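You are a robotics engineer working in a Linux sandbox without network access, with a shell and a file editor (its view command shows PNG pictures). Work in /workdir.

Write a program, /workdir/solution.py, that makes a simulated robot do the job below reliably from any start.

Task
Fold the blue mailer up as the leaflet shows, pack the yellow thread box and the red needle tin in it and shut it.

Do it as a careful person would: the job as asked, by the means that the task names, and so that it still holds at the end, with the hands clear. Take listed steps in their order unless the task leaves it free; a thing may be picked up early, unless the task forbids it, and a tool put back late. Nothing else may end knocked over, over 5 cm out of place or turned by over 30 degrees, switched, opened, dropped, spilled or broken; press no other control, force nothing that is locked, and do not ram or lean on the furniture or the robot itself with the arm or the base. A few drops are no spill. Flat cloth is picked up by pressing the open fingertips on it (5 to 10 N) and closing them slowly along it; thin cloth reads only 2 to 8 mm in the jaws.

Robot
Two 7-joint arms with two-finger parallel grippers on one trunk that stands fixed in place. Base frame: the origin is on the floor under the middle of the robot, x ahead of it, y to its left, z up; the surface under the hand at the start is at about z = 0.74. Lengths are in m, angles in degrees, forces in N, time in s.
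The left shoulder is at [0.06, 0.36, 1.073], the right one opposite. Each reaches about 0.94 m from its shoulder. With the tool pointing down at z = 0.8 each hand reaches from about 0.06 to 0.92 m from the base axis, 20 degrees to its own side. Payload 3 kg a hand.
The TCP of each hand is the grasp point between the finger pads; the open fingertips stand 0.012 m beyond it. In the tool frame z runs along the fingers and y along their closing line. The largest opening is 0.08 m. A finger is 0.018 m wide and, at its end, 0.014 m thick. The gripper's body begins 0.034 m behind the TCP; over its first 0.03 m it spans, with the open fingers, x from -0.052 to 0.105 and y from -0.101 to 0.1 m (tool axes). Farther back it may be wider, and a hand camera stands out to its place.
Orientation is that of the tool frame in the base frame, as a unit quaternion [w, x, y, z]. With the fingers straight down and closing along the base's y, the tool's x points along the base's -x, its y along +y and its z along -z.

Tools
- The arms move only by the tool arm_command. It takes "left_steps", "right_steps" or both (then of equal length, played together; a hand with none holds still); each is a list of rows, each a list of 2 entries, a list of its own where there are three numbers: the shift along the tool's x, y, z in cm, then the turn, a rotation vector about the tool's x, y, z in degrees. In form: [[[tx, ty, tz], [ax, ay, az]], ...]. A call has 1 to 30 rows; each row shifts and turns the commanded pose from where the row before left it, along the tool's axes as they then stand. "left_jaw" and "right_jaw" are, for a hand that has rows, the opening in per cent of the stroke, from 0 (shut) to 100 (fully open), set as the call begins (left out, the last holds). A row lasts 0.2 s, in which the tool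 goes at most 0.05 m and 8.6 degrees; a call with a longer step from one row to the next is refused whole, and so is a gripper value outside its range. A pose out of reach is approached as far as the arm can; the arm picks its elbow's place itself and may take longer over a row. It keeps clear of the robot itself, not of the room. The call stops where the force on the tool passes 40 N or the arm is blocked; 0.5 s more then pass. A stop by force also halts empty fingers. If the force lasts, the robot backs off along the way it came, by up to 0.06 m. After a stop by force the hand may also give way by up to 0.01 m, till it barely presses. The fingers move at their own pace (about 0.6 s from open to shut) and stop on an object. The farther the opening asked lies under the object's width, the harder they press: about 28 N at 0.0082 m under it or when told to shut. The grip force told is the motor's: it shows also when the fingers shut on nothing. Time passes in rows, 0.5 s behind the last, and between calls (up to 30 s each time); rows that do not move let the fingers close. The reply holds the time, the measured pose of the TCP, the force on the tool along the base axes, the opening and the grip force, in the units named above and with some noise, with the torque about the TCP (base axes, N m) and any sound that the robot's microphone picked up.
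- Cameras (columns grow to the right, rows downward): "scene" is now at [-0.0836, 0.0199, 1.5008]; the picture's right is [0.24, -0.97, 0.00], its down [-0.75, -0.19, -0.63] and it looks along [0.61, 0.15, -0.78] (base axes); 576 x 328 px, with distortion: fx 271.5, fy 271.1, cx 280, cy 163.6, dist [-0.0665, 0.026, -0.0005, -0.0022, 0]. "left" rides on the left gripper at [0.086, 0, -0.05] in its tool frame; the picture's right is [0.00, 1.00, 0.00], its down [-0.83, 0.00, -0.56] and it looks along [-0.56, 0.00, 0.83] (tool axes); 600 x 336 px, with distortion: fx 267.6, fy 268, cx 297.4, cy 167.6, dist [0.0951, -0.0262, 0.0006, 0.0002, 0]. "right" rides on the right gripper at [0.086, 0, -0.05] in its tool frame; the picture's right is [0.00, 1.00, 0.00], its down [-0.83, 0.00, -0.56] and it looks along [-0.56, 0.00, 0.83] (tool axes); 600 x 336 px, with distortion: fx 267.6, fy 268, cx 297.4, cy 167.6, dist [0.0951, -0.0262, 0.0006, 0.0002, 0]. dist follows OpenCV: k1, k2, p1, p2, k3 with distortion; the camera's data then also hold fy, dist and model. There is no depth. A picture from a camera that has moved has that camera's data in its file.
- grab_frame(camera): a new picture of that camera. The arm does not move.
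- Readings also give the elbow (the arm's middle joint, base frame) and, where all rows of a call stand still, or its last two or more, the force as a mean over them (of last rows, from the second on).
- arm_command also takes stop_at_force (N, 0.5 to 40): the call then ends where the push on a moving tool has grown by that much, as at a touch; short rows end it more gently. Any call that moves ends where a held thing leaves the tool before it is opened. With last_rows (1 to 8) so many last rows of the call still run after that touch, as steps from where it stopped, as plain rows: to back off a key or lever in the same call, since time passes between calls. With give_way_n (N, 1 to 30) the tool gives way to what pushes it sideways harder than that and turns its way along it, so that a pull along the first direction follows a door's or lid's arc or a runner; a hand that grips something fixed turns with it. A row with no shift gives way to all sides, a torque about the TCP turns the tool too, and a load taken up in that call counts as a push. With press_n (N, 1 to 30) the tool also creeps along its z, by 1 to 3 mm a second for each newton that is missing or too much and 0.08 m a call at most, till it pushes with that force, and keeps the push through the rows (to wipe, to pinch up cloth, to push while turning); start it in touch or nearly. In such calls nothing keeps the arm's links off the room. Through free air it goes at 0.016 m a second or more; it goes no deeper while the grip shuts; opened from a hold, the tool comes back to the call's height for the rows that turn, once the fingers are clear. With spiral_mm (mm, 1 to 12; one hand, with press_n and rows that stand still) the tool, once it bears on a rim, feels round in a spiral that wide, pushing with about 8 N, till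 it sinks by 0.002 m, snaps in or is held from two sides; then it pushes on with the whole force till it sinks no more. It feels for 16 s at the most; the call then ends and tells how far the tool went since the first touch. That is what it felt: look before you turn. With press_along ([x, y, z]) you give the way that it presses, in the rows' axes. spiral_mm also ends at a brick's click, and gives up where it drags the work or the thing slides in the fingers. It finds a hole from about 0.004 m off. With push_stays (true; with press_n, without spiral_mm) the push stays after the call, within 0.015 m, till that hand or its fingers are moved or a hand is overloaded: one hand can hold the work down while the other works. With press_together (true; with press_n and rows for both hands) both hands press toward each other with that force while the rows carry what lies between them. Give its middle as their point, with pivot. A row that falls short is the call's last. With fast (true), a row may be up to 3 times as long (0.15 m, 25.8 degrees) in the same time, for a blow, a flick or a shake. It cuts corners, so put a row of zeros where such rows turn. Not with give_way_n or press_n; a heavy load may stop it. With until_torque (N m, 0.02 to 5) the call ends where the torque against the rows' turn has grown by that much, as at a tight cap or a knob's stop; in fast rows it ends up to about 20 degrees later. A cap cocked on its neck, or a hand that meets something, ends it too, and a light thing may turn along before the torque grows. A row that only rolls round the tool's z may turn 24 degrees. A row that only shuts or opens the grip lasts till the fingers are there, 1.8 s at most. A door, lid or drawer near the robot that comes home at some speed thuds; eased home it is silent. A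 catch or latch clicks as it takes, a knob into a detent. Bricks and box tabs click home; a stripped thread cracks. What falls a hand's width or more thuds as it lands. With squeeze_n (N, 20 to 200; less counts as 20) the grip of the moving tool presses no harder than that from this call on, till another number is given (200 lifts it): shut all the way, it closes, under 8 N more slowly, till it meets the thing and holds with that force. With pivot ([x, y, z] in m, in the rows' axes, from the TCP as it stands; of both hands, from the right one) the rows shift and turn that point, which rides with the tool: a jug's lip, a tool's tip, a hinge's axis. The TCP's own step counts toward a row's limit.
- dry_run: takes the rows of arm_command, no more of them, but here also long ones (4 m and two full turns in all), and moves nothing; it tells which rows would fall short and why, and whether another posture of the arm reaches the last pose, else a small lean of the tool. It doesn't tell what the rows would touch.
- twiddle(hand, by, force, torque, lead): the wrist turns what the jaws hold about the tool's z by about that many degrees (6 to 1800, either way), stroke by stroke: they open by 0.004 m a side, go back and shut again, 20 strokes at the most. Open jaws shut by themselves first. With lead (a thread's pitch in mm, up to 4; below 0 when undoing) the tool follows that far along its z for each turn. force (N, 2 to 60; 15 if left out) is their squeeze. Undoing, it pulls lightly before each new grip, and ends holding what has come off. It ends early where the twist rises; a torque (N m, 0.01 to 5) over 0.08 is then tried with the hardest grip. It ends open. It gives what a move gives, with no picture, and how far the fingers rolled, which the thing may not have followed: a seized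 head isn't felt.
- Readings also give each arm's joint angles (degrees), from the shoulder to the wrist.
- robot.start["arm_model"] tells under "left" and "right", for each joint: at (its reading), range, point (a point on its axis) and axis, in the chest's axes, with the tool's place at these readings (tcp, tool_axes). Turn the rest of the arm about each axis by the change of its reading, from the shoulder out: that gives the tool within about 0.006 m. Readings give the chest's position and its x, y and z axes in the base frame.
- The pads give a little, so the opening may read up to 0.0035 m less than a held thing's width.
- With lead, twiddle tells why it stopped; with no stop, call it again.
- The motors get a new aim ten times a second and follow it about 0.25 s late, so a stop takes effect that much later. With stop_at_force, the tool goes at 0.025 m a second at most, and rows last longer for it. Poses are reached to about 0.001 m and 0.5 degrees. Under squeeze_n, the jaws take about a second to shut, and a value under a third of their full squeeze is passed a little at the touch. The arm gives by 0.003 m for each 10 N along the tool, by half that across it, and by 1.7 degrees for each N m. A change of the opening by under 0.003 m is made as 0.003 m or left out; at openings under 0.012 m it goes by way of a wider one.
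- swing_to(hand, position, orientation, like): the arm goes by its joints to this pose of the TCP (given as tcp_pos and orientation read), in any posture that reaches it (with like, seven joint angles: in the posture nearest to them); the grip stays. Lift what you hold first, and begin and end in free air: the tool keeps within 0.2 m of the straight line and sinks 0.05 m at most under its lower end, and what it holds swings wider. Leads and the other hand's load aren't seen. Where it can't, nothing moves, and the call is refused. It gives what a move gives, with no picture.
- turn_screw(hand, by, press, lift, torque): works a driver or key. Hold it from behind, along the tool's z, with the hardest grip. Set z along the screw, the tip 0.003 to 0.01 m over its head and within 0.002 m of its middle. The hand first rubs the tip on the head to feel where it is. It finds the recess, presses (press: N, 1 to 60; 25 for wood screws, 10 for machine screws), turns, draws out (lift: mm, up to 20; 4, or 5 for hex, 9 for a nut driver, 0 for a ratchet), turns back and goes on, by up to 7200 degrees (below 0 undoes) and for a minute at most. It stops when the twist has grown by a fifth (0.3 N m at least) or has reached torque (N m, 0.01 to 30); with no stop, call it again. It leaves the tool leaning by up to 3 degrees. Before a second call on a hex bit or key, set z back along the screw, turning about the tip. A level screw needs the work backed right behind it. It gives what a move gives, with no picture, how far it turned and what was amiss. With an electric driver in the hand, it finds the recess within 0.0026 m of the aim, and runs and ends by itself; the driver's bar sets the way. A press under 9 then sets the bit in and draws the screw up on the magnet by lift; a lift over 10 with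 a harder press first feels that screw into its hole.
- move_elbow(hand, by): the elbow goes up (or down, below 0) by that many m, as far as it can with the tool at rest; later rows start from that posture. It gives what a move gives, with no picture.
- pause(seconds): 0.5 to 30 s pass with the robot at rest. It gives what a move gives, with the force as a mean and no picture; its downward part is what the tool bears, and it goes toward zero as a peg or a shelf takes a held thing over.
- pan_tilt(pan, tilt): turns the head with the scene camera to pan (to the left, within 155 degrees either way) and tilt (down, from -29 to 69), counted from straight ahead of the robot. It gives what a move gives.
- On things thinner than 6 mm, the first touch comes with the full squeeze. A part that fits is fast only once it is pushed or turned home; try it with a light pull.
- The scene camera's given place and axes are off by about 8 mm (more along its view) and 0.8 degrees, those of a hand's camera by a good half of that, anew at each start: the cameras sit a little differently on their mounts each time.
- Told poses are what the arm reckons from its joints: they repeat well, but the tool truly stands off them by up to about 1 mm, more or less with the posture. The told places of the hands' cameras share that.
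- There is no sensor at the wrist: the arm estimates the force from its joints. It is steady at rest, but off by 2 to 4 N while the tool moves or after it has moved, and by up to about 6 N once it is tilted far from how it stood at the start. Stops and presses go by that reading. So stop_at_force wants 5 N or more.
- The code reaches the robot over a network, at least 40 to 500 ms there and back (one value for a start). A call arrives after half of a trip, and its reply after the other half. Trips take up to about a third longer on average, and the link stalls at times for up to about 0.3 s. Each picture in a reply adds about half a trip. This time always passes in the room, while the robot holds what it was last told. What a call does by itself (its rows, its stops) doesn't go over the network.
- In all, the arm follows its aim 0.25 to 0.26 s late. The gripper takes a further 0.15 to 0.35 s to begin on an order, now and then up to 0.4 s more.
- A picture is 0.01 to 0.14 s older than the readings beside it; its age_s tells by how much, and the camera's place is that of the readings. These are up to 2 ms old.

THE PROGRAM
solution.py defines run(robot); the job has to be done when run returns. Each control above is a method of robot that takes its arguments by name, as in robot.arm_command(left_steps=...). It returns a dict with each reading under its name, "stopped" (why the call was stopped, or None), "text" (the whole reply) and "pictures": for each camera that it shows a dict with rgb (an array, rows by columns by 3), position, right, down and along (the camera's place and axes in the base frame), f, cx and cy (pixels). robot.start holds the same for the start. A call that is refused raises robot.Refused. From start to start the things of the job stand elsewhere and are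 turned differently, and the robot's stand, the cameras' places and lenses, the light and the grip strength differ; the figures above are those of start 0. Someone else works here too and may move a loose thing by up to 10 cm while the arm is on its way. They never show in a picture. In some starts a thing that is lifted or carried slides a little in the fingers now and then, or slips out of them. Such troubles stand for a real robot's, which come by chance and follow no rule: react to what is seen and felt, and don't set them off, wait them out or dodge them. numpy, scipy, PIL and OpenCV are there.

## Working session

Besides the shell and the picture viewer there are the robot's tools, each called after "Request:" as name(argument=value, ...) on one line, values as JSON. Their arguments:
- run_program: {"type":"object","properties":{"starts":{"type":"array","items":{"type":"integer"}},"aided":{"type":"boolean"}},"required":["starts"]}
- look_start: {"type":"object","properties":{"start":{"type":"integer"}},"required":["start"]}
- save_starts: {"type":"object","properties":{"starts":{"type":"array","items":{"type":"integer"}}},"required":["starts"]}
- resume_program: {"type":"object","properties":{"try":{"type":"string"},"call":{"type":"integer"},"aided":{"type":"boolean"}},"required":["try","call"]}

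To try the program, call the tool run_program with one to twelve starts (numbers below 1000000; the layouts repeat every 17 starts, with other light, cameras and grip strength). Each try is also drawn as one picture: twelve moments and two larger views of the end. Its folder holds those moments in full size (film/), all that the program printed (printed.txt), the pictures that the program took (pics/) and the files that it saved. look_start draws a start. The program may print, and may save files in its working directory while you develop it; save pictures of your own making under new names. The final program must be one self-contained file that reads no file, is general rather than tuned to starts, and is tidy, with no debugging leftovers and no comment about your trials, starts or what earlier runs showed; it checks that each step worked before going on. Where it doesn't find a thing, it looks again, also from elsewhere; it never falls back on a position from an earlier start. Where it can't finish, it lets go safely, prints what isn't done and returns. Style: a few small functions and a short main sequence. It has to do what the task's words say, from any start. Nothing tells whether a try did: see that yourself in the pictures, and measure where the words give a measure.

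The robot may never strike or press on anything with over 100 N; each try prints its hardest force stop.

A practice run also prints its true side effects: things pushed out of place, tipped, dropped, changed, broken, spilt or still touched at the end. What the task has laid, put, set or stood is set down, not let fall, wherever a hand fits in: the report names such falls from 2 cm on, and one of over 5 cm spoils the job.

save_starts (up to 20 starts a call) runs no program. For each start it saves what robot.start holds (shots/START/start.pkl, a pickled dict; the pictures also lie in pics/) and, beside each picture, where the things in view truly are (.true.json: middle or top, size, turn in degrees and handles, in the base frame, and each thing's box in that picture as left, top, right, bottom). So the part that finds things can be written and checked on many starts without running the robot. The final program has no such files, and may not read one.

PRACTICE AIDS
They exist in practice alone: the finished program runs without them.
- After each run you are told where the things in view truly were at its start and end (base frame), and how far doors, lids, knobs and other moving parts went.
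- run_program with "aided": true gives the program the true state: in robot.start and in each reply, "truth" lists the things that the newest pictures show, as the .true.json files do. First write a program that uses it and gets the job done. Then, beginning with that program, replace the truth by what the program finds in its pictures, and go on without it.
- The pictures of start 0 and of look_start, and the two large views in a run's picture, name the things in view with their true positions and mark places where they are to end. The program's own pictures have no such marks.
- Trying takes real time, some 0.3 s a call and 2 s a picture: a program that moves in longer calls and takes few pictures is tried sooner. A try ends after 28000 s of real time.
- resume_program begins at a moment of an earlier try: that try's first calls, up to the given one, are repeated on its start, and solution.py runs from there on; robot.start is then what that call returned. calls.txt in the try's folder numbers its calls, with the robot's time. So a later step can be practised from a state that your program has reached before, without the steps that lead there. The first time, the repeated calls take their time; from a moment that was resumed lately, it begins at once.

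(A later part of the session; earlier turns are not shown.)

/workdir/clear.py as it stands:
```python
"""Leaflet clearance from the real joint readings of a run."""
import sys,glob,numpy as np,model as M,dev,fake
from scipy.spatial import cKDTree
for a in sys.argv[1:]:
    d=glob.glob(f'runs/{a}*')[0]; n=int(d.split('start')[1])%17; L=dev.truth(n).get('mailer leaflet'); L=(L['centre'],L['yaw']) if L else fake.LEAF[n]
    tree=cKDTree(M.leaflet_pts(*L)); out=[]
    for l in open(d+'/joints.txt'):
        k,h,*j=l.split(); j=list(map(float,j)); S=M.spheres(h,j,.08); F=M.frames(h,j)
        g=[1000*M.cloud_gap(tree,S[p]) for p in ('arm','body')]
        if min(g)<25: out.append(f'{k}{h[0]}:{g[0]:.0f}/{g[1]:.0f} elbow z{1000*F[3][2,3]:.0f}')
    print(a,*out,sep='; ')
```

```bash
cd /workdir && cat job.py
```

```text
# ---------------------------------------------------------------- keeping track

class Job:
    """The robot and what it knows of the things on the table."""

    def __init__(self, robot):
        self.robot, self.arms = robot, Arms(robot)
        self.mounts = {camera: np.zeros(6) for camera in CAMERAS}
        self.box = self.leaflet = self.tray = None
        self.folds, self.items, self.taken = {}, {}, set()

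    def views(self, *cameras):
        return [View(self.robot.grab_frame(camera=name)["pictures"][name], self.mounts[name]) for name in cameras or CAMERAS]

    def look(self, *creases, reach=120, turns=(0,)):
        """Finds the mailer anew and reads these creases; returns how far it stood from where it was thought to be."""
        views, last = self.views(), self.box
        guesses = [last] + [search_mailer(views, Frame(last.x, last.y, last.yaw + by), self.folds, reach, 32) for by in turns]
        box = max((fit_mailer(views, guess, self.folds)[0] for guess in guesses), key=lambda box: agreement(views, box, self.folds))
        free = [name for name in creases if name in ("front", "back", "lid", "tuck")]
        box, folds = fit_mailer(views, box, read_folds(views, box, self.folds, creases), free)
        expect(share_on_edge(views, box, folds) > 0.4, "the mailer can't be made out")
        self.box, self.folds = Frame(box.x, box.y, (box.yaw + 60) % 360 - 60), folds
        return box.distance(last)

    def fold(self, name):
        return self.folds.get(name, 0.0)

    def beside_leaflet(self, x, y, yaw=0.0):
        return Frame(self.leaflet.x + x, self.leaflet.y + y, yaw)

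    def watch(self, hand, camera, out=170, height=240, box=None):
        """Takes a hand to where its camera has the mailer in view."""
        pose = (box or self.box).origin + (out * cos(camera), out * sin(camera), height), tool(camera)
        self.arms.fly(hand, [pose], loose=True)

    def left_away(self):
        return self.beside_leaflet(270, 40).pose((0, 0, 300), tool(120))

    def approach(self, hand, pose_at, height, gap):
        """Brings a hand to a pose over the mailer and looks again, till the mailer has stayed where it was."""
        for _ in range(4):
            self.arms.travel(hand, pose_at(self.box), height, gap)
            if self.look() < 8:
                return
        raise Trouble("the mailer doesn't stay put")

    def lower(self, hand, pose):
        expect(not self.arms.feel(hand, pose, force=10, step=5), f"something is in the {hand} hand's way")

    def hold_down(self, hand, u, v, axes, gap=80, force=20):
        """Presses a panel that lies on the table with the open fingertips."""
        self.approach(hand, lambda box: box.pose((u, v, 100), axes), 110, gap)
        self.arms.go(hand, [self.box.pose((u, v, 12), axes)])
        self.arms.feel(hand, self.box.pose((u, v, 1), axes), step=1.0)
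        self.arms.press(hand, [self.arms.aim[hand]] * 7, force, push_stays=True)

    def hold_blank(self, u, v, gap):
        """The left hand holds the blank down, leaning toward its shoulder as far as the leaflet leaves room for the wrist."""
        room = (self.box.world((u, v, 0))[0] - self.leaflet.x - 200) / 90
        toward = np.clip(90 + np.degrees(np.arcsin(np.clip(room, -1, 0.7))) - self.box.yaw, 70, 135)
        self.hold_down("left", u, v, tool(toward, 24), gap)

    def carry(self, grasp_at, *goals):
        """The right hand slides the mailer over the table by what it holds."""
        places = [self.box]
        for goal in goals:
            start, count = places[-1], max(abs(goal.yaw - places[-1].yaw) / 7, goal.distance(places[-1]) / 20)
            places += [Frame(*p) for p in np.linspace((start.x, start.y, start.yaw), (goal.x, goal.y, goal.yaw), 2 + int(count))[1:]]
        try:
            self.arms.go("right", [grasp_at(place) for place in places], step=30, holding=True)
        finally:
            tip, axes = self.arms.measured("right")
            self.box = min(places, key=lambda p: np.linalg.norm(grasp_at(p)[0] - tip) + 60 * np.linalg.norm(grasp_at(p)[1] - axes))
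        expect(self.arms.gap("right") > 1.2, "the mailer slipped out of the fingers")


def survey(job):
    """Finds the blank and the leaflet, and learns from the blank how the cameras sit on their mounts."""
    for pan in (None, 0, -20, 20):
        if pan is not None:
            job.robot.pan_tilt(pan=pan, tilt=48)
        scene = job.views("scene")
        box, _ = fit_mailer(scene, search_mailer(scene, Frame(620, -150), {}, 320, 56), {})
        if share_on_edge(scene, box, {}) > 0.4 and find_leaflet(scene[0], Frame(box.x - 200, box.y + 300)):
            break
    else:
        raise Trouble("the mailer and its leaflet are not in sight")
    views = []
    for left, right in (((90, 230, 300), (190, 110, 270)), ((70, 170, 270), (280, 170, 270))):
        job.watch("right", *right, box.shifted(-60))
        job.watch("left", *left, box.shifted(-60))
        views += job.views()
    box, _ = fit_mailer(views, box, {}, mounts=list(job.mounts.values()))
    expect(min(share_on_edge(views[i::3], box, {}) for i in (1, 2)) > 0.75, "the views of the blank disagree")
    job.box, job.leaflet = box, find_leaflet(scene[0], Frame(box.x - 200, box.y + 300))
    expect(job.leaflet, "the leaflet is not in sight")


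def seek(job, item):
    """Looks for an item with the left camera: where it was last, then all over that side of the table."""
    tray = job.tray or job.beside_leaflet(240, 50)
    last = job.items.get(item, tray)
    spots = [(last.x, min(last.y, tray.y + 40) + 30, 90), (tray.x - 40, tray.y, 180), (tray.x, tray.y - 100, 90)]
    for x, y, camera in spots:
        job.arms.travel("left", Frame(x, y).pose((0, 0, 220), tool(camera)), 220, gap=80)
        place = find_item(job.views("left")[0], item, last, 350)
        if place:
            job.items[item] = place
            return place
    raise Trouble(f"the {item.name} is not in sight")


def find_items(job):
    job.tray = Frame(*np.mean([seek(job, item).origin[:2] for item in ITEMS], axis=0))


# ---------------------------------------------------------------- front and back walls

def on_face(r, angle):
    """(outward, up) of a point on the outer face of a panel that stands at this angle."""
    return r * cos(angle) + CARD / 2 * sin(angle), r * sin(angle) + CARD / 2 * (1 - cos(angle))


class FrontCrease:
    """Poses of the shut right fingers in the plane across the front crease: r outward from it, z up."""

    def __init__(self, job, v):
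        self.arms, self.box, self.point = job.arms, job.box, np.array([WALL, v, 0.0])

    def at(self, r, z, lean=0.0):
        """The pose that puts the fingertips' inner corner at (r, z)."""
        axes = turn((0, 1, 0), lean) @ turn((1, 0, 0), 3) @ tool(270)
        return self.box.pose(self.point + (r + THICK * cos(lean), 0, z - THICK * sin(lean)), axes)

    def kick_up(self):
        """Lifts the flat wall by friction on its edge, far enough that it stays off the table."""
        arms = self.arms
        arms.travel("right", self.at(70, 7), 60, gap=0)
        if arms.feel("right", self.at(70, -3)):
            self.point[2] = arms.height("right")
        if arms.feel("right", self.at(55, -0.5), force=7):
            self.point[0] += (arms.measured("right")[0] - self.at(62, 0)[0]) @ self.box.axes[:, 0]
        arms.go("right", [self.at(57, -1)], step=2)
        arms.go("right", [self.at(61 * cos(a) - 4.5, 61 * sin(a) - 1) for a in sweep(0, 48, 4)], step=6)
        arms.go("right", [self.at(66, 47), self.at(66, 9, 3)], step=20)

    def get_behind(self):
        self.arms.travel("right", self.at(70, 85), 85, gap=0)
        self.arms.go("right", [self.at(70, 10, 3)], step=20)

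    def push_over(self, angle):
        """Takes the wall, which stands a little off the table, on the fingers' side and pushes it round."""
        way = [self.at(r, z, lean) for r, z, lean in ((56, 10, 5), (50, 22, 8), (41, 32, 11), (22, 44, 8))]
        self.arms.go("right", way + [self.at(*on_face(50, a)) for a in sweep(90, angle)], step=7)


def on_wall(box, swing=0.0):
    """The right hand on the front wall while the base is swung up about the back crease."""
    lean = np.clip(swing - 100, 0, 30)
    tip = (-WALL + 2 * WALL * cos(swing) - 31 * sin(lean), -55, CARD / 2 + 2 * WALL * sin(swing) + 31 * cos(lean))
    return box.pose(tip, tool(270, lean, 180))


def bring_near(job):
    """Drags the blank, with the fingertips pressed on it, clear of the far edge and into both hands' reach."""
    goal = Frame(min(672, job.leaflet.x + 275), job.leaflet.y - 392)
    for _ in range(4):
        if job.leaflet.x + 215 < job.box.x < goal.x + 22 and abs(job.box.y - goal.y) < 32:
            return
        job.hold_down("right", -65, -10, tool(270, 5), force=12)
        job.arms.press("right", [job.arms.shifted("right", 1.35 * (goal.origin - job.box.origin))], 12, step=6)
        job.arms.lift_off("right", (0, 0, 30))
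        job.box = Frame(goal.x, goal.y, job.box.yaw)
        job.watch("right", 280)
        job.look()


def take_front_wall(job):
    """The left hand holds the base down; the right one raises the front wall and grips it."""
    arms = job.arms
    job.hold_blank(-64, 66, 80)
    expect(job.look() < 15, "the blank has moved")
    crease = FrontCrease(job, -28)
    crease.kick_up() if job.fold("front") < 20 else crease.get_behind()
    crease.push_over(108)
    job.folds["front"] = 52
    arms.go("right", [crease.at(20, 62), crease.at(36, 80)], step=20)
    tip, axes = on_wall(job.box)
    arms.go("right", [(tip + job.box.axes @ (27, 0, up), axes) for up in (50, 50, 50, -13)], gap=48)
    arms.go("right", [(tip + job.box.axes @ (out, 0, up), axes) for out, up in ((16, -12), (7, -6), (0, -1))], step=5)
    expect(arms.grip("right", 0) > 1.2, "the front wall did not come up")
    job.folds["front"] = 90
    arms.lift_off("left", (0, 0, 45))
    arms.go("left", [arms.shifted("left", job.box.axes @ (20, 60, 65)), job.left_away()])


def raise_walls(job):
    """Raises the front wall, then creases the back wall by swinging the base over the lid and back."""
    arms, leaflet = job.arms, job.leaflet
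    if job.fold("back") > 55:
        return
    bring_near(job)
    take_front_wall(job)
    job.carry(on_wall, Frame(max(745, leaflet.x + 350), leaflet.y - 390))
    job.hold_blank(-206, 50, 60)
    box = job.box
    arms.go("right", [on_wall(box, a) for a in sweep(0, 105)], step=12, holding=True)
    arms.lift_off("left", box.axes @ (-5, 10, 45))
    arms.go("left", [arms.shifted("left", (0, 30, 70)), box.pose((-150, 270, 310), tool(100)), job.left_away()])
    arms.go("right", [on_wall(box, a) for a in sweep(105, 141)], step=8, holding=True)
    job.robot.pause(seconds=15)
    job.folds.update(front=38, back=69)
    arms.go("right", [on_wall(box, a) for a in sweep(141, 0)], step=14, holding=True)
    job.carry(on_wall, Frame(min(leaflet.x + 215, 628), leaflet.y - 375))
    arms.grip("right", 70)
    arms.go("right", [arms.at_height("right", 100)])
    job.watch("right", 285)
    job.look("back", "front")
    expect(job.fold("back") > 55, "the back wall does not stand")


def overfold_front(job):
    """Presses the front wall far over, so that it afterwards stands upright by itself."""
    arms = job.arms
    job.hold_down("left", 15, 195, tool(90, 20), gap=56)
    expect(job.look() < 15, "the mailer has moved")
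    crease = FrontCrease(job, 45)
    crease.get_behind()
    crease.push_over(153)
    job.robot.pause(seconds=15)
    arms.go("right", [crease.at(*on_face(50, 120)), crease.at(10, 60), crease.at(30, 90)], step=30)
    job.folds.update({"front": 87, ("front ear", 1): -8, ("front ear", -1): -8})
    job.watch("right", 295)
    arms.lift_off("left", (0, 0, 45))
    job.look("front", "back")
    expect(job.fold("front") > 78, "the front wall does not stand")


# ---------------------------------------------------------------- side walls

def on_front(box, side, up=0.0):
    """The left hand on the front wall, at the end away from the side that is worked on."""
    v, z, lean = (78, 36, 26) if side < 0 else (62, 33, 22)
    return box.pose((WALL, -side * (v + 0.4 * up), z + up), tool(-side * 90, lean))


def fork(box, side, u, w, z, lean=58):
    """The right hand reaching in from beside the box; w counts outward from the walls' ends."""
    return box.pose((u, side * (SIDE + w), z), tool(-side * 90, lean, side * 90))


def on_side(box, side, w=0.0, z=30.0, lean=14.0, u=38.0):
    """A hand astride a side wall."""
    return box.pose((u, side * (SIDE + w), z), tool(0, lean))


def over_rim(box, side, z=30.0, tilt=0.0):
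    """The right hand upright on a side wall, or tilted in toward the box."""
    return box.pose((38, side * (SIDE + HALF * sin(tilt)), z), turn((1, 0, 0), side * tilt) @ tool(0))


def hold_front(job, side):
    job.approach("left", lambda box: on_front(box, side, 60), 150, 50)
    if side > 0:
        job.arms.left_elbow_out(44)
    job.lower("left", on_front(job.box, side))
    expect(1.2 < job.arms.grip("left", 0) < 5.5, "the left hand missed the front wall")
    job.folds["front"] = 90
    job.look("back")


def fold_ear(job, side, end):
    """One finger of the open right hand pushes in the ear of the front (1) or the back (-1) wall."""
    slope = 0 if end > 0 else 1 / np.tan(np.radians(job.fold("back")))
    first, gap = (-25, 80) if end > 0 else (-14, 56 + 31 * slope)

    def at(a, out=0.0):
        r, z = np.interp(a, (70, 110, 155), (42, 34, 27)), np.interp(a, (100, 140), (28, 19))
        ear = WALL + (z + 6) * slope - r * sin(a) + CARD / 2 * cos(a)
        finger = end * (ear - np.interp(a, (75, 105), (-THICK / 2, THICK / 2)))
        return fork(job.box, side, finger + (gap + THICK) / 2, r * cos(a) + CARD / 2 * sin(a) + 4.8 + out, z)

    job.arms.go("right", [at(first, 40), at(first)], gap=gap, step=30)
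    job.arms.go("right", [at(a) for a in sweep(first, 152, 8)] + [at(152)] * 10, step=9)
    job.arms.go("right", [at(120), at(100, 80)], step=20)
    job.folds["front ear" if end > 0 else "back ear", side] = 85


def raise_flap(job, side):
    """The left hand tips the box so that the right one can get under the side flap and push it upright."""
    arms, box = job.arms, job.box

    def tip_up(start, end):
        arms.go("left", [on_front(box.tipped(-WALL, a), side) for a in sweep(start, end, 3)], step=20, holding=True)

    def at(a):
        w, z = on_face(np.interp(a, (17, 60), (110, 88)), a)
        return fork(box, side, 80, w + 8, z - 7.6)

    arms.go("right", [fork(box, side, 80, 150, z, 45) for z in (40, 10)], gap=80, step=30)
    tip_up(0, 17)
    arms.go("right", [fork(box, side, 80, 125, 10, 45), fork(box, side, 80, 115, 25, 55)], step=10)
    tip_up(17, 0)
    arms.go("right", [at(a) for a in sweep(17, 60)], step=10)
    arms.go("right", [at(a) for a in sweep(60, 95)] + [at(95)] * 8, step=8)
    arms.go("right", [at(60), fork(box, side, 80, 140, 50)], step=20)
    job.folds["outer", side] = 46
< truncated lines 311-343 >
... name in ("front ear", "back ear", "outer", "top", "inner")}, front=89, back=89)


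def roll_wall(job, side):
    """Folds in one side's ears and rolls its wall over them; the right hand ends holding that wall."""
    arms = job.arms
    if job.fold(("inner", side)) > 80:
        return
    hold_front(job, side)
    arms.travel("right", fork(job.box, side, 130, 100 if job.fold(("outer", side)) < 20 else 170, 50), 150, gap=80)
    if job.fold(("outer", side)) < 20:
        fold_ear(job, side, 1)
        fold_ear(job, side, -1)
        raise_flap(job, side)
        job.look(("outer", side))
        expect(job.fold(("outer", side)) > 25, "the side flap did not come up")
    curl_flap(job, side)
    if job.fold("back") < 82:
        prop_lid(job)
    arms.go("right", [on_side(job.box, side, w, z) for w, z in ((-11.5, 62), (-9.5, 50), (-7.5, 42))], step=6)
    arms.grip("left", max(40, arms.gap("left")))
    arms.go("left", [arms.shifted("left", (0, 30, 70)), job.left_away()])
    pinch_wall(job, side)


def click_home(job, side):
    """Pinches the rolled wall and presses its rim with the palm till the tabs click into their slots."""
    arms = job.arms

    def at(z, tilt=0.0):
        return over_rim(job.box, side, z, tilt)

    arms.heard = ""
    for _ in range(3):
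        arms.grip("right", 13)
        arms.sync("right")
        arms.go("right", [at(27)], step=5)
        arms.feel("right", at(15), step=1.0)
        rim = arms.height("right")
        arms.grip("right", 0)
        arms.go("right", [at(rim - 3, 4), at(rim - 3, 8)], step=2)
        arms.go("right", [at(rim - 4, 8)] * 3 + [at(rim + 2, 6), at(rim + 2), at(rim - 8)], gap=15, step=2)
        arms.go("right", [at(30)], step=4)
        if "click" in arms.heard:
            return
    raise Trouble("the tabs did not click home")


def working_place(job, packing=True):
    """Where the box stands, its front toward the robot, to be packed or to have its second wall rolled."""
    x, y = (250, 0) if packing else (265, -60)
    return Frame(max(job.leaflet.x + x, 630), min(y, job.tray.y - 250), 180)


def lock_wall(job, side):
    """Clicks a rolled wall home, the first one after a half turn of the box, and slides the box on for the next step."""
    arms = job.arms
    if arms.gap("right") > 19:
        job.approach("right", lambda box: on_side(box, side, -8, 90), 150, 66)
        job.lower("right", on_side(job.box, side, -7.5, 42))
        pinch_wall(job, side)
    if abs(job.box.yaw - 180) > 20:
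        job.box = Frame(job.box.x, job.box.y, job.box.yaw - 360 * (job.box.yaw > 90))
        job.carry(lambda box: on_side(box, side), job.beside_leaflet(240, -400, job.box.yaw), job.beside_leaflet(280, -400, -180))
        job.box = Frame(job.box.x, job.box.y, 180)
    click_home(job, side)
    arms.go("left", [job.beside_leaflet(270, 140).pose((0, 0, 260), tool(120))])
    arms.grip("right", 0)
    job.carry(lambda box: over_rim(box, side), working_place(job, packing=side > 0))
    arms.grip("right", 50)
    arms.go("right", [arms.at_height("right", 110)])
    job.watch("right", 258, 220, 260)
    job.look()


# ---------------------------------------------------------------- packing

def on_item(item, place, up=0.0):
    return place.pose((0, 0, item.height - 6 + up), tool(0, 4))


def pick_up(job, item):
    """The left hand takes an item across its width."""
    arms, place = job.arms, seek(job, item)
    for _ in range(4):
        arms.travel("left", on_item(item, place, 90), 110, gap=80)
        last, place = place, find_item(job.views("left")[0], item, place, 150)
        expect(place, f"the {item.name} has gone from under the hand")
        job.items[item] = place
        if np.linalg.norm(place.origin - last.origin) < 15:
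            break
    arms.travel("left", on_item(item, place, 35), 0, gap=item.width + 18)
    job.lower("left", on_item(item, place))
    arms.go("left", [on_item(item, place)] * 8, gap=0, squeeze_n=20)
    expect(arms.holds(item), f"the hand missed the {item.name}")


def put_back(job):
    """Returns whatever the left hand still carries to where it was taken from."""
    for item, place in job.items.items():
        if job.arms.holds(item):
            job.arms.travel("left", on_item(item, place, 35), 110)
            job.arms.feel("left", on_item(item, place, -2), step=5)


def hold_offset(job, item):
    """How far the held item sticks out toward the camera beyond where it should, as seen against the card."""
    hand = Frame(*job.arms.measured("left")[0][:2], job.box.yaw)
    bottom, reaches = job.arms.height("left") - item.height + 10, np.arange(15.0, 90)
    view, = job.views("left")
    bands = [view.sample(view.off_card, hand.world([(u, v, bottom) for v in range(-18, 19, 3)])) for u in reaches]
    return reaches[np.argmax(np.mean(np.array(bands) > 0, axis=1) < 0.2)] - item.length / 2


def is_packed(job, item):
    job.arms.travel("left", job.box.pose((10, item.v / 2, 150), tool(0, 4)), 150, gap=80)
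    return find_item(job.views("left")[0], item, job.box, 75, least=0.6) is not None


def pack(job, item):
    """Lays an item in the box."""
    arms = job.arms
    if job.box.distance(working_place(job)) > 25:
        move_box(job, working_place(job))
        job.watch("right", 258, 220, 260)
        job.look()
    if item in job.taken and is_packed(job, item):
        return
    pick_up(job, item)
    job.taken.add(item)

    def at(u, z, v=item.v):
        return job.box.pose((u, v, z), tool(0, 4))

    arms.go("left", [arms.at_height("left", 45), at(20, 45, -230), at(20, 100, -190), at(20, 100), at(6, 92)], holding=True)
    expect(arms.holds(item), f"the {item.name} slipped out of the fingers")
    expect(job.look() < 25, "the box has moved")
    u = np.clip(-hold_offset(job, item), -25, 25)
    arms.go("left", [at(u, 92)], holding=True)
    arms.feel("left", at(u, item.height - 7), step=5)
    expect(arms.height("left") < 48, f"the {item.name} does not go into the box")
    arms.go("left", [arms.aim["left"]] * 5, gap=item.width + 9, squeeze_n=200)
    arms.go("left", [at(u, 90)])
    expect(is_packed(job, item), f"the {item.name} is not in the box")
    arms.go("left", [at(20, 150, -280)])


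# ---------------------------------------------------------------- closing

def on_rim(box, side, z=36.0, w=0.0):
    return on_side(box, side, w, z, *((4, 25) if side < 0 else (14, 38)))


def hold_rim(job, hand, side):
    job.approach(hand, lambda box: on_rim(box, side, 85), 130, 40)
    job.lower(hand, on_rim(job.box, side))
    expect(6 < job.arms.grip(hand, 0) < 13, f"the {hand} hand missed the side wall")


def leave_rim(job, hand, side, out):
    job.arms.grip(hand, 40)
    job.arms.sync(hand)
    job.arms.go(hand, [job.arms.at_height(hand, 90), on_rim(job.box, side, 140, out)])


def fold_wing(job, side):
    """One hand holds the other side wall. A finger pushes the wing round, then the jaws press it onto the lid."""
    arms, (hand, holder), lean = job.arms, HANDS[::-side], 60
    hold_rim(job, holder, -side)

    def reach(u, v):
        return job.box.pose((u, side * v, 135), tool(side * 90, lean))

    def at(a, out=0.0):
        r = np.interp(a, (60, 135), (40, 36))
        finger = -WALL + r * sin(a) - CARD / 2 * cos(a) + np.interp(a, (75, 105), (-THICK / 2, THICK / 2))
        return reach(finger - (56 + THICK) / 2, 87 + r * cos(a) + CARD / 2 * sin(a) + HALF * cos(lean) + out)

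    arms.travel(hand, at(-20, 50), 140, gap=56)
    arms.go(hand, [at(-20)], step=30)
    arms.go(hand, [at(a) for a in sweep(-20, 135, 8)], step=9)
    arms.go(hand, [reach(-56, 65)] * 20, gap=14)
    arms.go(hand, [at(135)] * 3 + [at(100), at(95, 90)], gap=56, step=20)
    job.folds["wing", side] = 89
    job.look(("wing", side))
    expect(job.fold(("wing", side)) > 45, "a wing of the lid stays out")
    job.folds["wing", side] = 89
    if holder == "left":
        leave_rim(job, holder, -side, 130)


def move_box(job, goal):
    """The right hand slides the box by its side wall to a place."""
    job.arms.go("left", [job.beside_leaflet(300, 60).pose((0, 0, 260), tool(180))])
    if job.arms.gap("right") > 19:
        hold_rim(job, "right", 1)
    job.carry(lambda box: on_rim(box, 1), goal)
    leave_rim(job, "right", 1, 30)


def turn_to_close(job):
    """Turns the box so that the right hand has its front and the left hand its back."""
    move_box(job, Frame(min(job.leaflet.x + 280, 700), min(-110, job.leaflet.y - 250), 270))


def along(length, angle, off=0.0):
    """(u, z) along a panel that leans forward by this angle, off outside its middle plane."""
    return np.array([length * sin(angle) - off * cos(angle), length * cos(angle) + off * sin(angle)])


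def on_lid(length, lid, off=0.0):
    return (-WALL, RIM) + along(length, lid, off)


def on_tuck(length, lid, tuck, off=0.0):
    return on_lid(LID, lid) + along(length, lid + tuck, off)


def from_front(box, place, lean):
    """The right hand in the box's middle plane, closing along u."""
    return box.pose((place[0], 0, place[1]), tool(270, lean, 0))


def look_at_lid(job):
    """Reads the tuck and the lid from high up over a front corner of the box."""
    job.arms.go("right", [job.arms.at_height("right", max(280, job.arms.height("right")))], gap=80)
    job.watch("right", 228, 150, 345)
    job.look("tuck", "lid")
    return job.fold("lid"), job.fold("tuck")


def crease_tuck(job):
    """Grips the tuck and bends it against the lid, which leans back so that the table bears the load."""
    arms, first = job.arms, look_at_lid(job)
    expect(first[0] < 25, "the lid does not stand open")
    if first[1] > 48:
        return

    def at(lid, tuck, out=18.0, box=None):
        return from_front(box or job.box, on_tuck(out, lid, tuck), lid + tuck)

    job.approach("right", lambda box: at(*first, 80, box), 280, 80)
    job.lower("right", at(*first))
    expect(1.2 < arms.grip("right", 0) < 5.5, "the right hand missed the tuck")
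    arms.go("right", [at(-min(0.6 * tuck, 24), tuck) for tuck in sweep(first[1], 114, 4)], step=8)
    job.robot.pause(seconds=8)
    arms.go("right", [at(lid, 90 - lid) for lid in sweep(-24, 20, 4)], step=10)
    arms.grip("right", 50)
    job.folds.update(lid=5, tuck=61)
    arms.go("right", [at(20, 70, 75), (at(20, 70, 75)[0] + (0, 0, 90), at(20, 30)[1])], step=25)
    expect(look_at_lid(job)[1] > 48, "the tuck did not take its crease")


def back_up(job):
    """The left hand's open fingers stand against the back wall and square the box up."""
    def at(box, u, z=53):
        return box.pose((u - CARD / 2 - HALF * cos(43), 0, z), tool(180, 43))

    job.approach("left", lambda box: at(box, -120, 120), 150, 80)
    job.arms.left_elbow_out(53)
    job.arms.go("left", [at(job.box, -100), at(job.box, -70)], step=15)
    job.arms.go("left", [at(job.box, -57.5)], step=3)
    job.box = job.box.shifted(1.5)


def shut_lid(job):
    """One finger bends the tuck under while the other brings the lid down over the front wall."""
    arms = job.arms
    back_up(job)

    def pushing(lid, tuck):
        lean = np.interp(tuck, (45, 80), (22, 0))
        return from_front(job.box, on_tuck(40, lid, tuck, CARD / 2) + along(35, lean - 90), lean)

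    def tips(lid):
        return on_lid(LID - 38, lid, CARD / 2), on_tuck(38, lid, 119, CARD / 2)

    def astride(lid):
        return from_front(job.box, np.mean(tips(lid), axis=0), lid - 30.5)

    def on_top(lid, lean):
        return from_front(job.box, tips(lid)[0] + along(gap / 2, lean + 90), lean)

    gap = np.linalg.norm(np.subtract(*tips(0)))
    arms.travel("right", pushing(6, 42), 250, gap=70)
    arms.go("right", [pushing(*folds) for folds in ((10, 62), (15, 78), (21, 92), (27, 106))], step=5)
    arms.go("right", [astride(30)] * 2, step=5, gap=gap)
    arms.go("right", [astride(lid) for lid in sweep(30, 68, 4)], step=7)
    arms.go("right", [on_top(71, 29), on_top(74, 21)], step=4)
    arms.go("left", [arms.shifted("left", job.box.axes @ (-60, 0, 60))])
    arms.go("right", [on_top(78, 10), on_top(85, 3)], step=4)
    arms.feel("right", on_top(96, 3), force=15)
    job.robot.pause(seconds=15)
    job.folds.update(lid=91, tuck=88)
    arms.go("right", [arms.at_height("right", 150)], step=15)
    arms.go("left", [job.left_away()])
    job.watch("right", 315, 150, 220)
    job.robot.pause(seconds=5)
    job.look("lid")
    expect(job.fold("lid") > 86, "the lid does not stay shut")


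# ---------------------------------------------------------------- the sequence

def let_go(job):
    """Sets down what the left hand carries, opens both hands and takes them up out of the way."""
    arms = job.arms
    for hand in HANDS:
        try:
            arms.sync(hand)
            if hand == "left":
                put_back(job)
            arms.grip(hand, min(80, max(40, arms.gap(hand) + 10)), loose=True, squeeze_n=200)
            arms.lift_off(hand, -60 * arms.aim[hand][1][:, 2], step=15)
            arms.go(hand, [arms.at_height(hand, max(260, arms.height(hand)))], step=30, loose=True)
        except Trouble as trouble:
            print(f"The {hand} hand could not get clear: {trouble}.")
        arms.sync(hand)


def start_over(job):
    """After a mishap: hands clear, then a fresh look at the mailer."""
    let_go(job)
    if job.leaflet:
        job.arms.elbow_up("left")
        job.arms.travel("left", job.left_away(), 300)
        job.watch("right", 262, 220, 280)
        job.arms.elbow_up("right")
        job.look(*(["lid"] if job.fold(("inner", -1)) else ["back", "front"]), reach=200, turns=(0, -60, 60))


def attempt(job, step, *arguments):
    """Does a step, starting it over when it goes wrong; tells whether it got done."""
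    for tries in range(4):
        try:
            if tries:
                start_over(job)
            step(job, *arguments)
            return True
        except (Trouble, job.robot.Refused) as trouble:
            print(f"{step.__name__}: {trouble}.")
    return False


STEPS = [
    ("finding the mailer", survey),
    ("finding the things to pack", find_items),
    ("raising the front and back walls", raise_walls),
    ("setting the front wall upright", overfold_front),
    ("rolling in the first side wall", roll_wall, -1),
    ("locking the first side wall", lock_wall, -1),
    ("rolling in the second side wall", roll_wall, 1),
    ("locking the second side wall", lock_wall, 1),
    *((f"packing the {item.name}", pack, item) for item in ITEMS),
    ("folding in the first wing", fold_wing, 1),
    ("folding in the second wing", fold_wing, -1),
    ("turning the box", turn_to_close),
    ("creasing the tuck", crease_tuck),
    ("shutting the lid", shut_lid),
]


def run(robot):
    job = Job(robot)
    for number, (_, step, *arguments) in enumerate(STEPS):
        if not attempt(job, step, *arguments):
            let_go(job)
            print("Not done:", ", ".join(name for name, *_ in STEPS[number:]))
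            return
    print("The mailer is folded, packed and shut.")
```

```bash
cd /workdir && sed -n 305,348p job.py; cat eyes.py; cat devlog.py
```

```text
    arms.go("right", [fork(box, side, 80, 125, 10, 45), fork(box, side, 80, 115, 25, 55)], step=10)
    tip_up(17, 0)
    arms.go("right", [at(a) for a in sweep(17, 60)], step=10)
    arms.go("right", [at(a) for a in sweep(60, 95)] + [at(95)] * 8, step=8)
    arms.go("right", [at(60), fork(box, side, 80, 140, 50)], step=20)
    job.folds["outer", side] = 46


def curl_flap(job, side):
    """One finger curls the side flap over the ears; the other ends outside the wall."""
    way = [on_side(job.box, side, w + 46.5, z, 20) for w, z in
           ((125, 113), (125, 65), (85, 77), (50, 95), (15, 105), (-10, 107), (-35, 102), (-50, 91), (-58, 76))]
    job.arms.go("right", [fork(job.box, side, 38, 170, 110, 30), way[0]], gap=66, step=30)
    job.arms.elbow_up("right")
    job.arms.go("right", way[1:2], step=30)
    job.arms.go("right", way[2:], step=10)


def prop_lid(job):
    """The left hand leaves the front wall and pushes the back wall upright by the lid's wing."""
    box, axes = job.box, tool(90, 15, 50)

    def at(back, up=-22):
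        return box.pose((-WALL + 38 - 167 * cos(back), 108, 167 * sin(back) + up), axes)

    job.arms.grip("left", 40)
    job.arms.go("left", [on_front(box, -1, 60), box.pose((30, 130, 210), axes), at(64, 45), at(64)], gap=80)
    job.arms.go("left", [at(back) for back in sweep(64, 93)], step=14)


def pinch_wall(job, side):
    """Closes the right hand on the rolled wall; a small lift lets the inner wall slip down into place."""
    arms, box = job.arms, job.box
    arms.go("right", [on_side(box, side, -8, 33)], step=4, gap=46)
    arms.go("right", [on_side(box, side, -3, 26.5)], step=3, gap=28)
    arms.go("right", [on_side(box, side, 0, 26.5)] * 7 + [on_side(box, side, 0, 40)], step=2, gap=0, loose=True)
    arms.go("right", [on_side(box, side, 0, 26.5)], step=3)
    expect(6 < arms.gap("right") < 19, "the side wall did not roll in")
    job.folds.update({(name, side): 90 for name in ("front ear", "back ear", "outer", "top", "inner")}, front=89, back=89)


def roll_wall(job, side):
    """Folds in one side's ears and rolls its wall over them; the right hand ends holding that wall."""
    arms = job.arms


# ---------------------------------------------------------------- seeing

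class View:
    """One picture, freed of distortion. mount is the shift and turn by which its camera sits off."""

    def __init__(self, picture, mount):
        self.lens = np.array([[picture["f"], 0, picture["cx"]], [0, picture["fy"], picture["cy"]], [0, 0, 1]])
        self.rgb, whole = (cv2.undistort(image.astype(np.float32), self.lens, np.array(picture["dist"], float))
                           for image in (picture["rgb"], np.ones(picture["rgb"].shape[:2])))
        self.inside = cv2.erode(whole, np.ones((9, 9)), borderValue=0) > 0.99
        self.place, self.mount = 1000 * np.array(picture["position"]), mount
        self.axes = np.column_stack([picture[key] for key in ("right", "down", "along")])
        red, _, blue = cv2.split(self.rgb)
        self.off_card = edge_distance(blue / 2 - red, blue - 1.9 * red > -15)

    def pixels(self, points):
        local = ((points - self.place) @ self.axes - self.mount[:3]) @ turn(self.mount[3:], 1)
        return local[..., :2] / np.maximum(local[..., 2:], 10) * np.diag(self.lens)[:2] + self.lens[:2, 2]

    def sample(self, image, points):
        """The image's values where these points of the room appear."""
        return map_coordinates(image, np.moveaxis(self.pixels(points)[..., ::-1], -1, 0), order=1, mode="nearest")

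    def on_level(self, pixels, height):
        """The places at a height over the table that these pixels show."""
        rays = np.c_[pixels, np.ones(len(pixels))] @ np.linalg.inv(self.lens).T @ (self.axes @ turn(self.mount[3:], 1)).T
        eye = self.place + self.axes @ self.mount[:3]
        return eye + rays * (TABLE + height - eye[2]) / np.minimum(rays[:, 2:], -0.05)

    def log_colours(self):
        return cv2.split(np.log(cv2.GaussianBlur(self.rgb, (3, 3), 0) + 12))


def edge_distance(tone, rough):
    """Signed distance in pixels from a region's edge, taken where the tone is halfway between its two sides."""
    rough, ring = cv2.medianBlur(rough.astype(np.uint8), 3), np.ones((3, 3))
    inner, outer = (cv2.GaussianBlur(tone * core, (0, 0), 3) / (cv2.GaussianBlur(core, (0, 0), 3) + 1e-6)
                    for core in (cv2.erode(mask, ring).astype(np.float32) for mask in (rough, 1 - rough)))
    share = np.clip((tone - outer) / np.maximum(inner - outer, 10), cv2.erode(rough, ring), cv2.dilate(rough, ring, iterations=2))
    fine = (cv2.resize(share, None, fx=3, fy=3) > 0.5).astype(np.uint8)
    outside, within = (np.clip(cv2.distanceTransform(mask, cv2.DIST_L2, 5) - 0.5, 0, 900) for mask in (1 - fine, fine))
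    return cv2.resize(outside - within, tone.shape[::-1], interpolation=cv2.INTER_AREA) / 3


def silhouette(view, box, folds):
    """The points of each panel's border that the camera should see against something other than card."""
    placed, faces, world, facing = placed_panels(folds), {}, {}, {}
    mask = np.zeros(view.inside.shape, np.uint8)
    for name, points in BORDERS.items():
        axes, offset = placed[name]
        over = (box.local(view.place) - offset) @ axes[:, 2] - CARD / 2
        faces[name] = np.c_[points, np.full(len(points), CARD * (over > 0))]
        world[name] = box.world(faces[name] @ axes.T + offset)
        facing[name] = abs(over) > 0.25 * np.linalg.norm(view.place - world[name].mean(0))
        cv2.fillPoly(mask, [np.round(16 * view.pixels(world[name])).astype(np.int32)], 1, shift=4)
    depth = cv2.distanceTransform(cv2.morphologyEx(mask, cv2.MORPH_CLOSE, np.ones((5, 5))), cv2.DIST_L2, 3)
    rim = (view.inside & (depth < 2)).astype(np.float32)
    return {name: faces[name][facing[name] & (view.sample(rim, world[name]) > 0.7)] for name in faces}


def misses(views, box, folds, outlines=None):
    """By how many pixels each point of the mailer's outline misses the card's edge in the pictures."""
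    outlines = outlines or [silhouette(view, box, folds) for view in views]
    return np.concatenate([view.sample(view.off_card, box.world(in_place(points, folds)))
                           for view, points in zip(views, outlines)])


def agreement(views, box, folds):
    return np.sum(np.clip(1.5 - abs(misses(views, box, folds)) / 3, -0.4, 1))


def share_on_edge(views, box, folds):
    hits = abs(misses(views, box, folds)) < 1.5
    return hits.sum() / max(len(hits), 300)


def fit_mailer(views, box, folds, free=(), mounts=()):
    """Shifts the mailer, bends its free creases and, if asked, corrects camera mounts till its outline matches."""
    first = np.r_[box.x, box.y, box.yaw, [folds.get(name, 0) for name in free], np.zeros(6 * len(mounts))]
    spread = np.r_[10, 10, 4, np.full(len(free), 4.0), np.tile([1, 1, 4, 0.3, 0.3, 0.3], len(mounts))]

    def unpack(values):
        for mount, correction in zip(mounts, values[3 + len(free):].reshape(-1, 6)):
            mount[:] = correction
        return Frame(*values[:3]), {**folds, **dict(zip(free, values[3:]))}

    def residuals(values, outlines, scale):
        """Misses count less and less beyond the scale, so that hidden edges don't pull."""
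        miss = misses(views, *unpack(values), outlines)
        return np.r_[np.sign(miss) * np.sqrt(np.log1p((miss / scale) ** 2)), (values - first) / spread]

    values = first
    for scale in (10, 4, 1.5, 0.8) if mounts else (4, 1.5, 0.8):
        outlines = [silhouette(view, *unpack(values)) for view in views]
        values = least_squares(residuals, values, args=(outlines, scale), x_scale=spread, ftol=1e-3, max_nfev=25).x
    return unpack(values)


def read_folds(views, box, folds, creases):
    """Tries each angle that a crease can rest at; another one has to look clearly better than the expected one."""
    for name in creases:
        trials = [folds] + [{**folds, name: angle} for angle in range(-6, 75 if name == "tuck" else 100, 6)]
        folds = max(trials, key=lambda trial: agreement(views, box, trial) + 15 * (trial is trials[0]))
    return folds


def best_place(clues, guess, reach, swing, step):
    """The best place on a grid round a guess, and its score. A clue is (view, image, points that it rates)."""
    shifts = np.mgrid[-reach:reach + 1:step, -reach:reach + 1:step, 0:1].reshape(3, -1).T
    found = []
    for yaw in guess.yaw + np.linspace(-swing, swing, 2 * int(np.ceil(swing / step)) + 1):
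        frame = Frame(guess.x, guess.y, yaw)
        score = sum(view.sample(image, frame.world(points) + shifts[:, None]).mean(1) for view, image, points in clues)
        found.append((score.max(), *(frame.origin + shifts[score.argmax()])[:2], yaw))
    return Frame(*max(found)[1:]), max(found)[0]


def search_mailer(views, box, folds, reach, swing):
    """The place round a guess where the mailer's outline and its inside best match the pictures."""
    middles = in_place({name: np.c_[(points[::16] + points.mean(0)) / 2, np.ones(len(points[::16]))]
                        for name, points in BORDERS.items()}, folds)
    clues = []
    for view in views:
        outline = in_place(silhouette(view, box, folds), folds)
        if len(outline) > 120:
            clues += [(view, -np.minimum(abs(view.off_card), 10), outline[::4]), (view, -np.clip(view.off_card, 0, 10), middles)]
    return best_place(clues, box, reach, swing, 8)[0] if clues else box


def find_leaflet(view, near):
    """Where the leaflet's stand shows grey against the table, or None."""
    _, green, blue = view.log_colours()
    tone = np.clip(abs(green - blue), 0.05, 0.2) / 0.15

    def edge(out):
        half = [(-96 - out, 210 + out, 0), (96, 210 + out, 0), (-33 - 0.44 * out, 210 + out, 265 + 0.9 * out)]
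        return border(half + [(u, -v, z) for u, v, z in half[::-1]], 20)

    for margin, grid in ((14, (320, 0, 14)), (6, (21, 6, 3))):
        near, contrast = best_place([(view, tone, edge(margin)), (view, -tone, edge(-margin))], near, *grid)
    return near if contrast > 0.12 else None


def find_item(view, item, near, reach, least=0.85):
    """Where the item lies flat with at least this share of its length and width in view, or None."""
    red, green, blue = view.log_colours()
    hue = item.hue * (2 * green - red - blue)
    mask = ((hue - np.median(hue[view.inside]) > 0.38) & (red > blue) & view.inside).astype(np.uint8)
    mask = cv2.morphologyEx(cv2.morphologyEx(mask, cv2.MORPH_CLOSE, np.ones((5, 5))), cv2.MORPH_OPEN, np.ones((3, 3)))
    half = np.array([item.length, item.width]) / 2
    for patch in sorted(cv2.findContours(mask, cv2.RETR_EXTERNAL, cv2.CHAIN_APPROX_NONE)[0], key=cv2.contourArea, reverse=True):
        (x, y), sides, yaw = cv2.minAreaRect(view.on_level(patch[:, 0], CARD + item.height)[:, :2].astype(np.float32))
        place, shares = Frame(x, y, (yaw + 90 * (sides[0] < sides[1]) + 30) % 180 - 30), np.sort(sides)[::-1] / half / 2
        if np.hypot(x - near.x, y - near.y) < reach and least < shares.min() and shares.max() < 1.5:
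            # The side faces widen the patch toward the camera, so its far edges are the ones to go by.
            return place.shifted(*np.clip(place.local(view.place)[:2] / half, -1, 1) * half * (1 - shares))
    return None


# ---- dev logging
import pickle, time, traceback
np.set_printoptions(precision=1,suppress=True,linewidth=220)
LOG=open('log.txt','w'); JLOG=open('joints.txt','w')
def log(*a): print(*a,file=LOG,flush=True)
SHORT={'front wall':'F','back wall':'B','lid':'Lid','tuck flap':'Tuck','left front ear':'fe-','right front ear':'fe+','left back ear':'be-','right back ear':'be+','left outer wall':'O-','left wall top':'T-','left inner wall':'I-','right outer wall':'O+','right wall top':'T+','right inner wall':'I+','left lid wing':'W-','right lid wing':'W+'}
class Spy:
    def __init__(s,robot):
        s.r=robot; s.start=robot.start; s.Refused=robot.Refused; s.n=0; s.job=None; s.things={}; s.pics={}; s.cpu=time.process_time()
        if 'left_tcp_pos' not in s.start: s.start=robot.pause(seconds=0.5); s.n+=1
    def __getattr__(s,name):
        def call(**k):
            r=getattr(s.r,name)(**k); s.n+=1
            if name=='grab_frame':
                s.things.update({t['name']:t for t in r.get('truth',[])}); s.pics[k['camera']]=r['pictures'][k['camera']]
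            elif name in ('arm_command','swing_to','move_elbow'):
                o=f'{s.n:3d} {r["time_s"]:4.0f}s'+('' if name=='arm_command' else ' '+name); fr=s.job.box or Frame(0,0)
                for h in HANDS:
                    if h+'_steps' in k or k.get('hand')==h or np.linalg.norm(r[h+'_wrist_force'])>6:
                        w,x,y,z=r[h+'_orientation']; A=Rotation.from_quat([x,y,z,w]).as_matrix()
                        tip=fr.local(1000*np.array(r[h+'_tcp_pos'])+12*A[:,2]); f=np.array(r[h+'_wrist_force'])@fr.axes
                        o+=f" {h[0].upper()} {tip[0]:.1f},{tip[1]:.1f},{tip[2]:.1f} f{f[0]:.0f},{f[1]:.0f},{f[2]:.0f} g{r[h+'_finger_gap']*1000:.1f}"
                        if name!='arm_command': o+=f" j3 {r[h+'_joint angles'][2]:.0f}"
                    JLOG.write(f"{s.n} {h} "+' '.join(map(str,r[h+'_joint angles']))+'\n'); JLOG.flush()
                ex=[l[:150] for l in r['text'].split('\n') if l.split(':')[0] not in r and 'joints allow' not in l and l.strip() and not l.startswith('truth')]
                log(o,*ex,r.get('heard') or '',('STOP '+r['stopped'].replace('the force on the tool ','').replace('(the readings are from after the stop)','').split('; the commanded')[0][11:]) if r['stopped'] else '')
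            return r
        return call
def truth_line(spy,box):
    T=spy.things; m=T.get('blue mailer'); o=''
    if m and box: o=f"true {box.local(np.array(m['centre'])*1000)} dyaw {(m['yaw']-90-box.yaw+180)%360-180:.1f} "
    ang={SHORT[k[12:]]:t['now'] for k,t in T.items() if 'now' in t and k[12:] in SHORT}
    return o+' '.join(f'{k}={ang[k]:.0f}' for k in SHORT.values() if k in ang and abs(ang[k])>1.5)
def nice(name): return name if isinstance(name,str) else name[0]+'%+d'%name[1]
_look=Job.look; _share=share_on_edge; SH=[0]
def share_on_edge(*a): SH[0]=_share(*a); return SH[0]
def look(job,*creases,**k):
    spy=job.robot; spy.things={}; before=(job.box.x,job.box.y,job.box.yaw),dict(job.folds); t=time.process_time(); moved=None
    try:
        moved=_look(job,*creases,**k); return moved
    finally:
        pickle.dump(dict(pics=spy.pics,things=spy.things,before=before,creases=creases,k=k,mounts=job.mounts),open(f'v{spy.n:03d}_look.pkl','wb'))
        log(f'{spy.n:3d} LOOK ({job.box.x:.0f},{job.box.y:.0f},{job.box.yaw:.0f}) moved {moved and round(moved,1)} share {SH[0]:.2f} cpu {time.process_time()-t:.1f}',*(f'{nice(c)}={job.fold(c):.0f}' for c in creases),'|',truth_line(spy,job.box))
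Job.look=look
_find_item=find_item; SPY=[None]
def find_item(view,item,near,*a,**k):
    p=_find_item(view,item,near,*a,**k); spy=SPY[0]; t=spy.things.get('yellow thread box' if item.hue>0 else 'red needle tin')
    pickle.dump(dict(pics={'left':spy.pics['left']},things=spy.things,mounts=spy.job.mounts),open(f'v{spy.n:03d}_item.pkl','wb'))
    log(f'{spy.n:3d} ITEM',item.name,p and f'({p.x:.0f},{p.y:.0f},{p.yaw:.0f})',t and p and f"true {p.local(1000*np.array(t['centre']))} dyaw {(t['yaw']-p.yaw+45)%90-45:.0f}")
    return p
def traced(fn):
    def g(job,*a,**k):
        log('==',fn.__name__,*(getattr(x,'name',x) for x in a if not isinstance(x,Frame)))
        try: r=fn(job,*a,**k)
        except (Trouble,job.robot.Refused) as e: log('TROUBLE',str(e)[:160]); raise
        except Exception: log(traceback.format_exc()); raise
        if r is not None and not isinstance(r,Frame): log('  ->',r)
        if fn.__name__=='survey':
            L=job.robot.things.get('mailer leaflet'); log(f'box ({job.box.x:.0f},{job.box.y:.0f},{job.box.yaw:.0f})',truth_line(job.robot,job.box),f'leaflet ({job.leaflet.x:.0f},{job.leaflet.y:.0f})',L and L['centre'],f'share {SH[0]:.2f}')
        return r
    g.__name__=fn.__name__; return g
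for _n in 'bring_near take_front_wall hold_front fold_ear raise_flap curl_flap prop_lid pinch_wall click_home pick_up hold_offset hold_rim seek move_box back_up start_over let_go'.split():
    globals()[_n]=traced(globals()[_n])
STEPS=[(n,traced(s),*a) for n,s,*a in STEPS]
_init=Job.__init__
def init(job,robot): _init(job,robot); robot.job=job
Job.__init__=init
_run=run
def run(robot):
    SPY[0]=Spy(robot); _run(SPY[0])
```

```bash
cd /workdir && python trk.py 074_start12 | head -60; python clear.py 074_start12 | head -30; ls runs/074_start12; cat trk.py
```

```text
074_start12 | v013_item | box [724, 288, 754] -68.0 size [0.1, 0.046, 0.02] | tin [643, 250, 753] -61.0 size [0.09, 0.052, 0.018] | leaflet [444, 178, 873] 89.0 size [0.42, 0.193, 0.265] | tray [684, 269, 746] -65.0 size [0.15, 0.2, 0.013]
074_start12 | v028_look | leaflet [435, 183, 873] 87.0
074_start12 | v082_look | cover [460, 17, 592] 180.0 size [0.229, 0.059, 0.045]
074_start12 | v222_look | box [693, -36, 832] 0.0
074_start12 | v229_item | box [702, -37, 753] 0.0
074_start12 | v241_look | tin [696, 33, 833] 0.0
074_start12 | v248_item | tin [699, 34, 752] 0.0
074_start12 | v263_look | box [702, -35, 753] 0.0
074_start12 | v279_look | box [701, -37, 753] 0.0 | tray [465, -127, 576] 90.0 size [0.2, 0.3, 0.013]
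074_start12 | v288_look | box [738, -109, 753] 87.0 | tin [671, -100, 752] 84.0
074_start12 | v304_look | box [736, -110, 753] 87.0
074_start12 | v329_look | tin [668, -101, 752] 83.0
074_start12; 77l:50/23 elbow z1220; 78l:46/20 elbow z1216; 79l:47/21 elbow z1215; 83l:47/21 elbow z1214; 84l:47/21 elbow z1214; 85l:48/22 elbow z1214; 87l:48/21 elbow z1214; 88l:47/20 elbow z1214; 128l:59/17 elbow z1297
calls.txt
film
film.png
joints.txt
log.txt
pics
printed.txt
solution.py
v013_item.pkl
v015_item.pkl
v019_look.pkl
v028_look.pkl
v032_look.pkl
v038_look.pkl
v056_look.pkl
v072_look.pkl
v076_look.pkl
v082_look.pkl
v092_look.pkl
v096_look.pkl
v101_look.pkl
v121_look.pkl
v154_look.pkl
v158_look.pkl
v165_look.pkl
v184_look.pkl
v211_look.pkl
v213_item.pkl
v215_item.pkl
v222_look.pkl
v229_item.pkl
v232_item.pkl
v234_item.pkl
v241_look.pkl
v248_item.pkl
v253_look.pkl
v263_look.pkl
v269_look.pkl
v279_look.pkl
v288_look.pkl
v292_look.pkl
v304_look.pkl
v308_look.pkl
v329_look.pkl
import pickle,glob,sys,numpy as np
for a in sys.argv[1:]:
    d=glob.glob(f'runs/{a}')[0]; last={}
    for f in sorted(glob.glob(d+'/v*.pkl')):
        T=pickle.load(open(f,'rb'))['things']; o=[]
        for k,t in T.items():
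            if 'centre' in t and not k.startswith('blue'):
                c=np.round(1000*np.array(t['centre']))
                if k not in last or np.abs(c-last[k]).max()>1.5: o.append(f"{k.split()[-1]} {c.astype(int).tolist()} {t.get('yaw')}"+(f" size {t.get('size')}" if k not in last else '')); last[k]=c
        if o: print(a,f[-13:-4],*o,sep=' | ')
```

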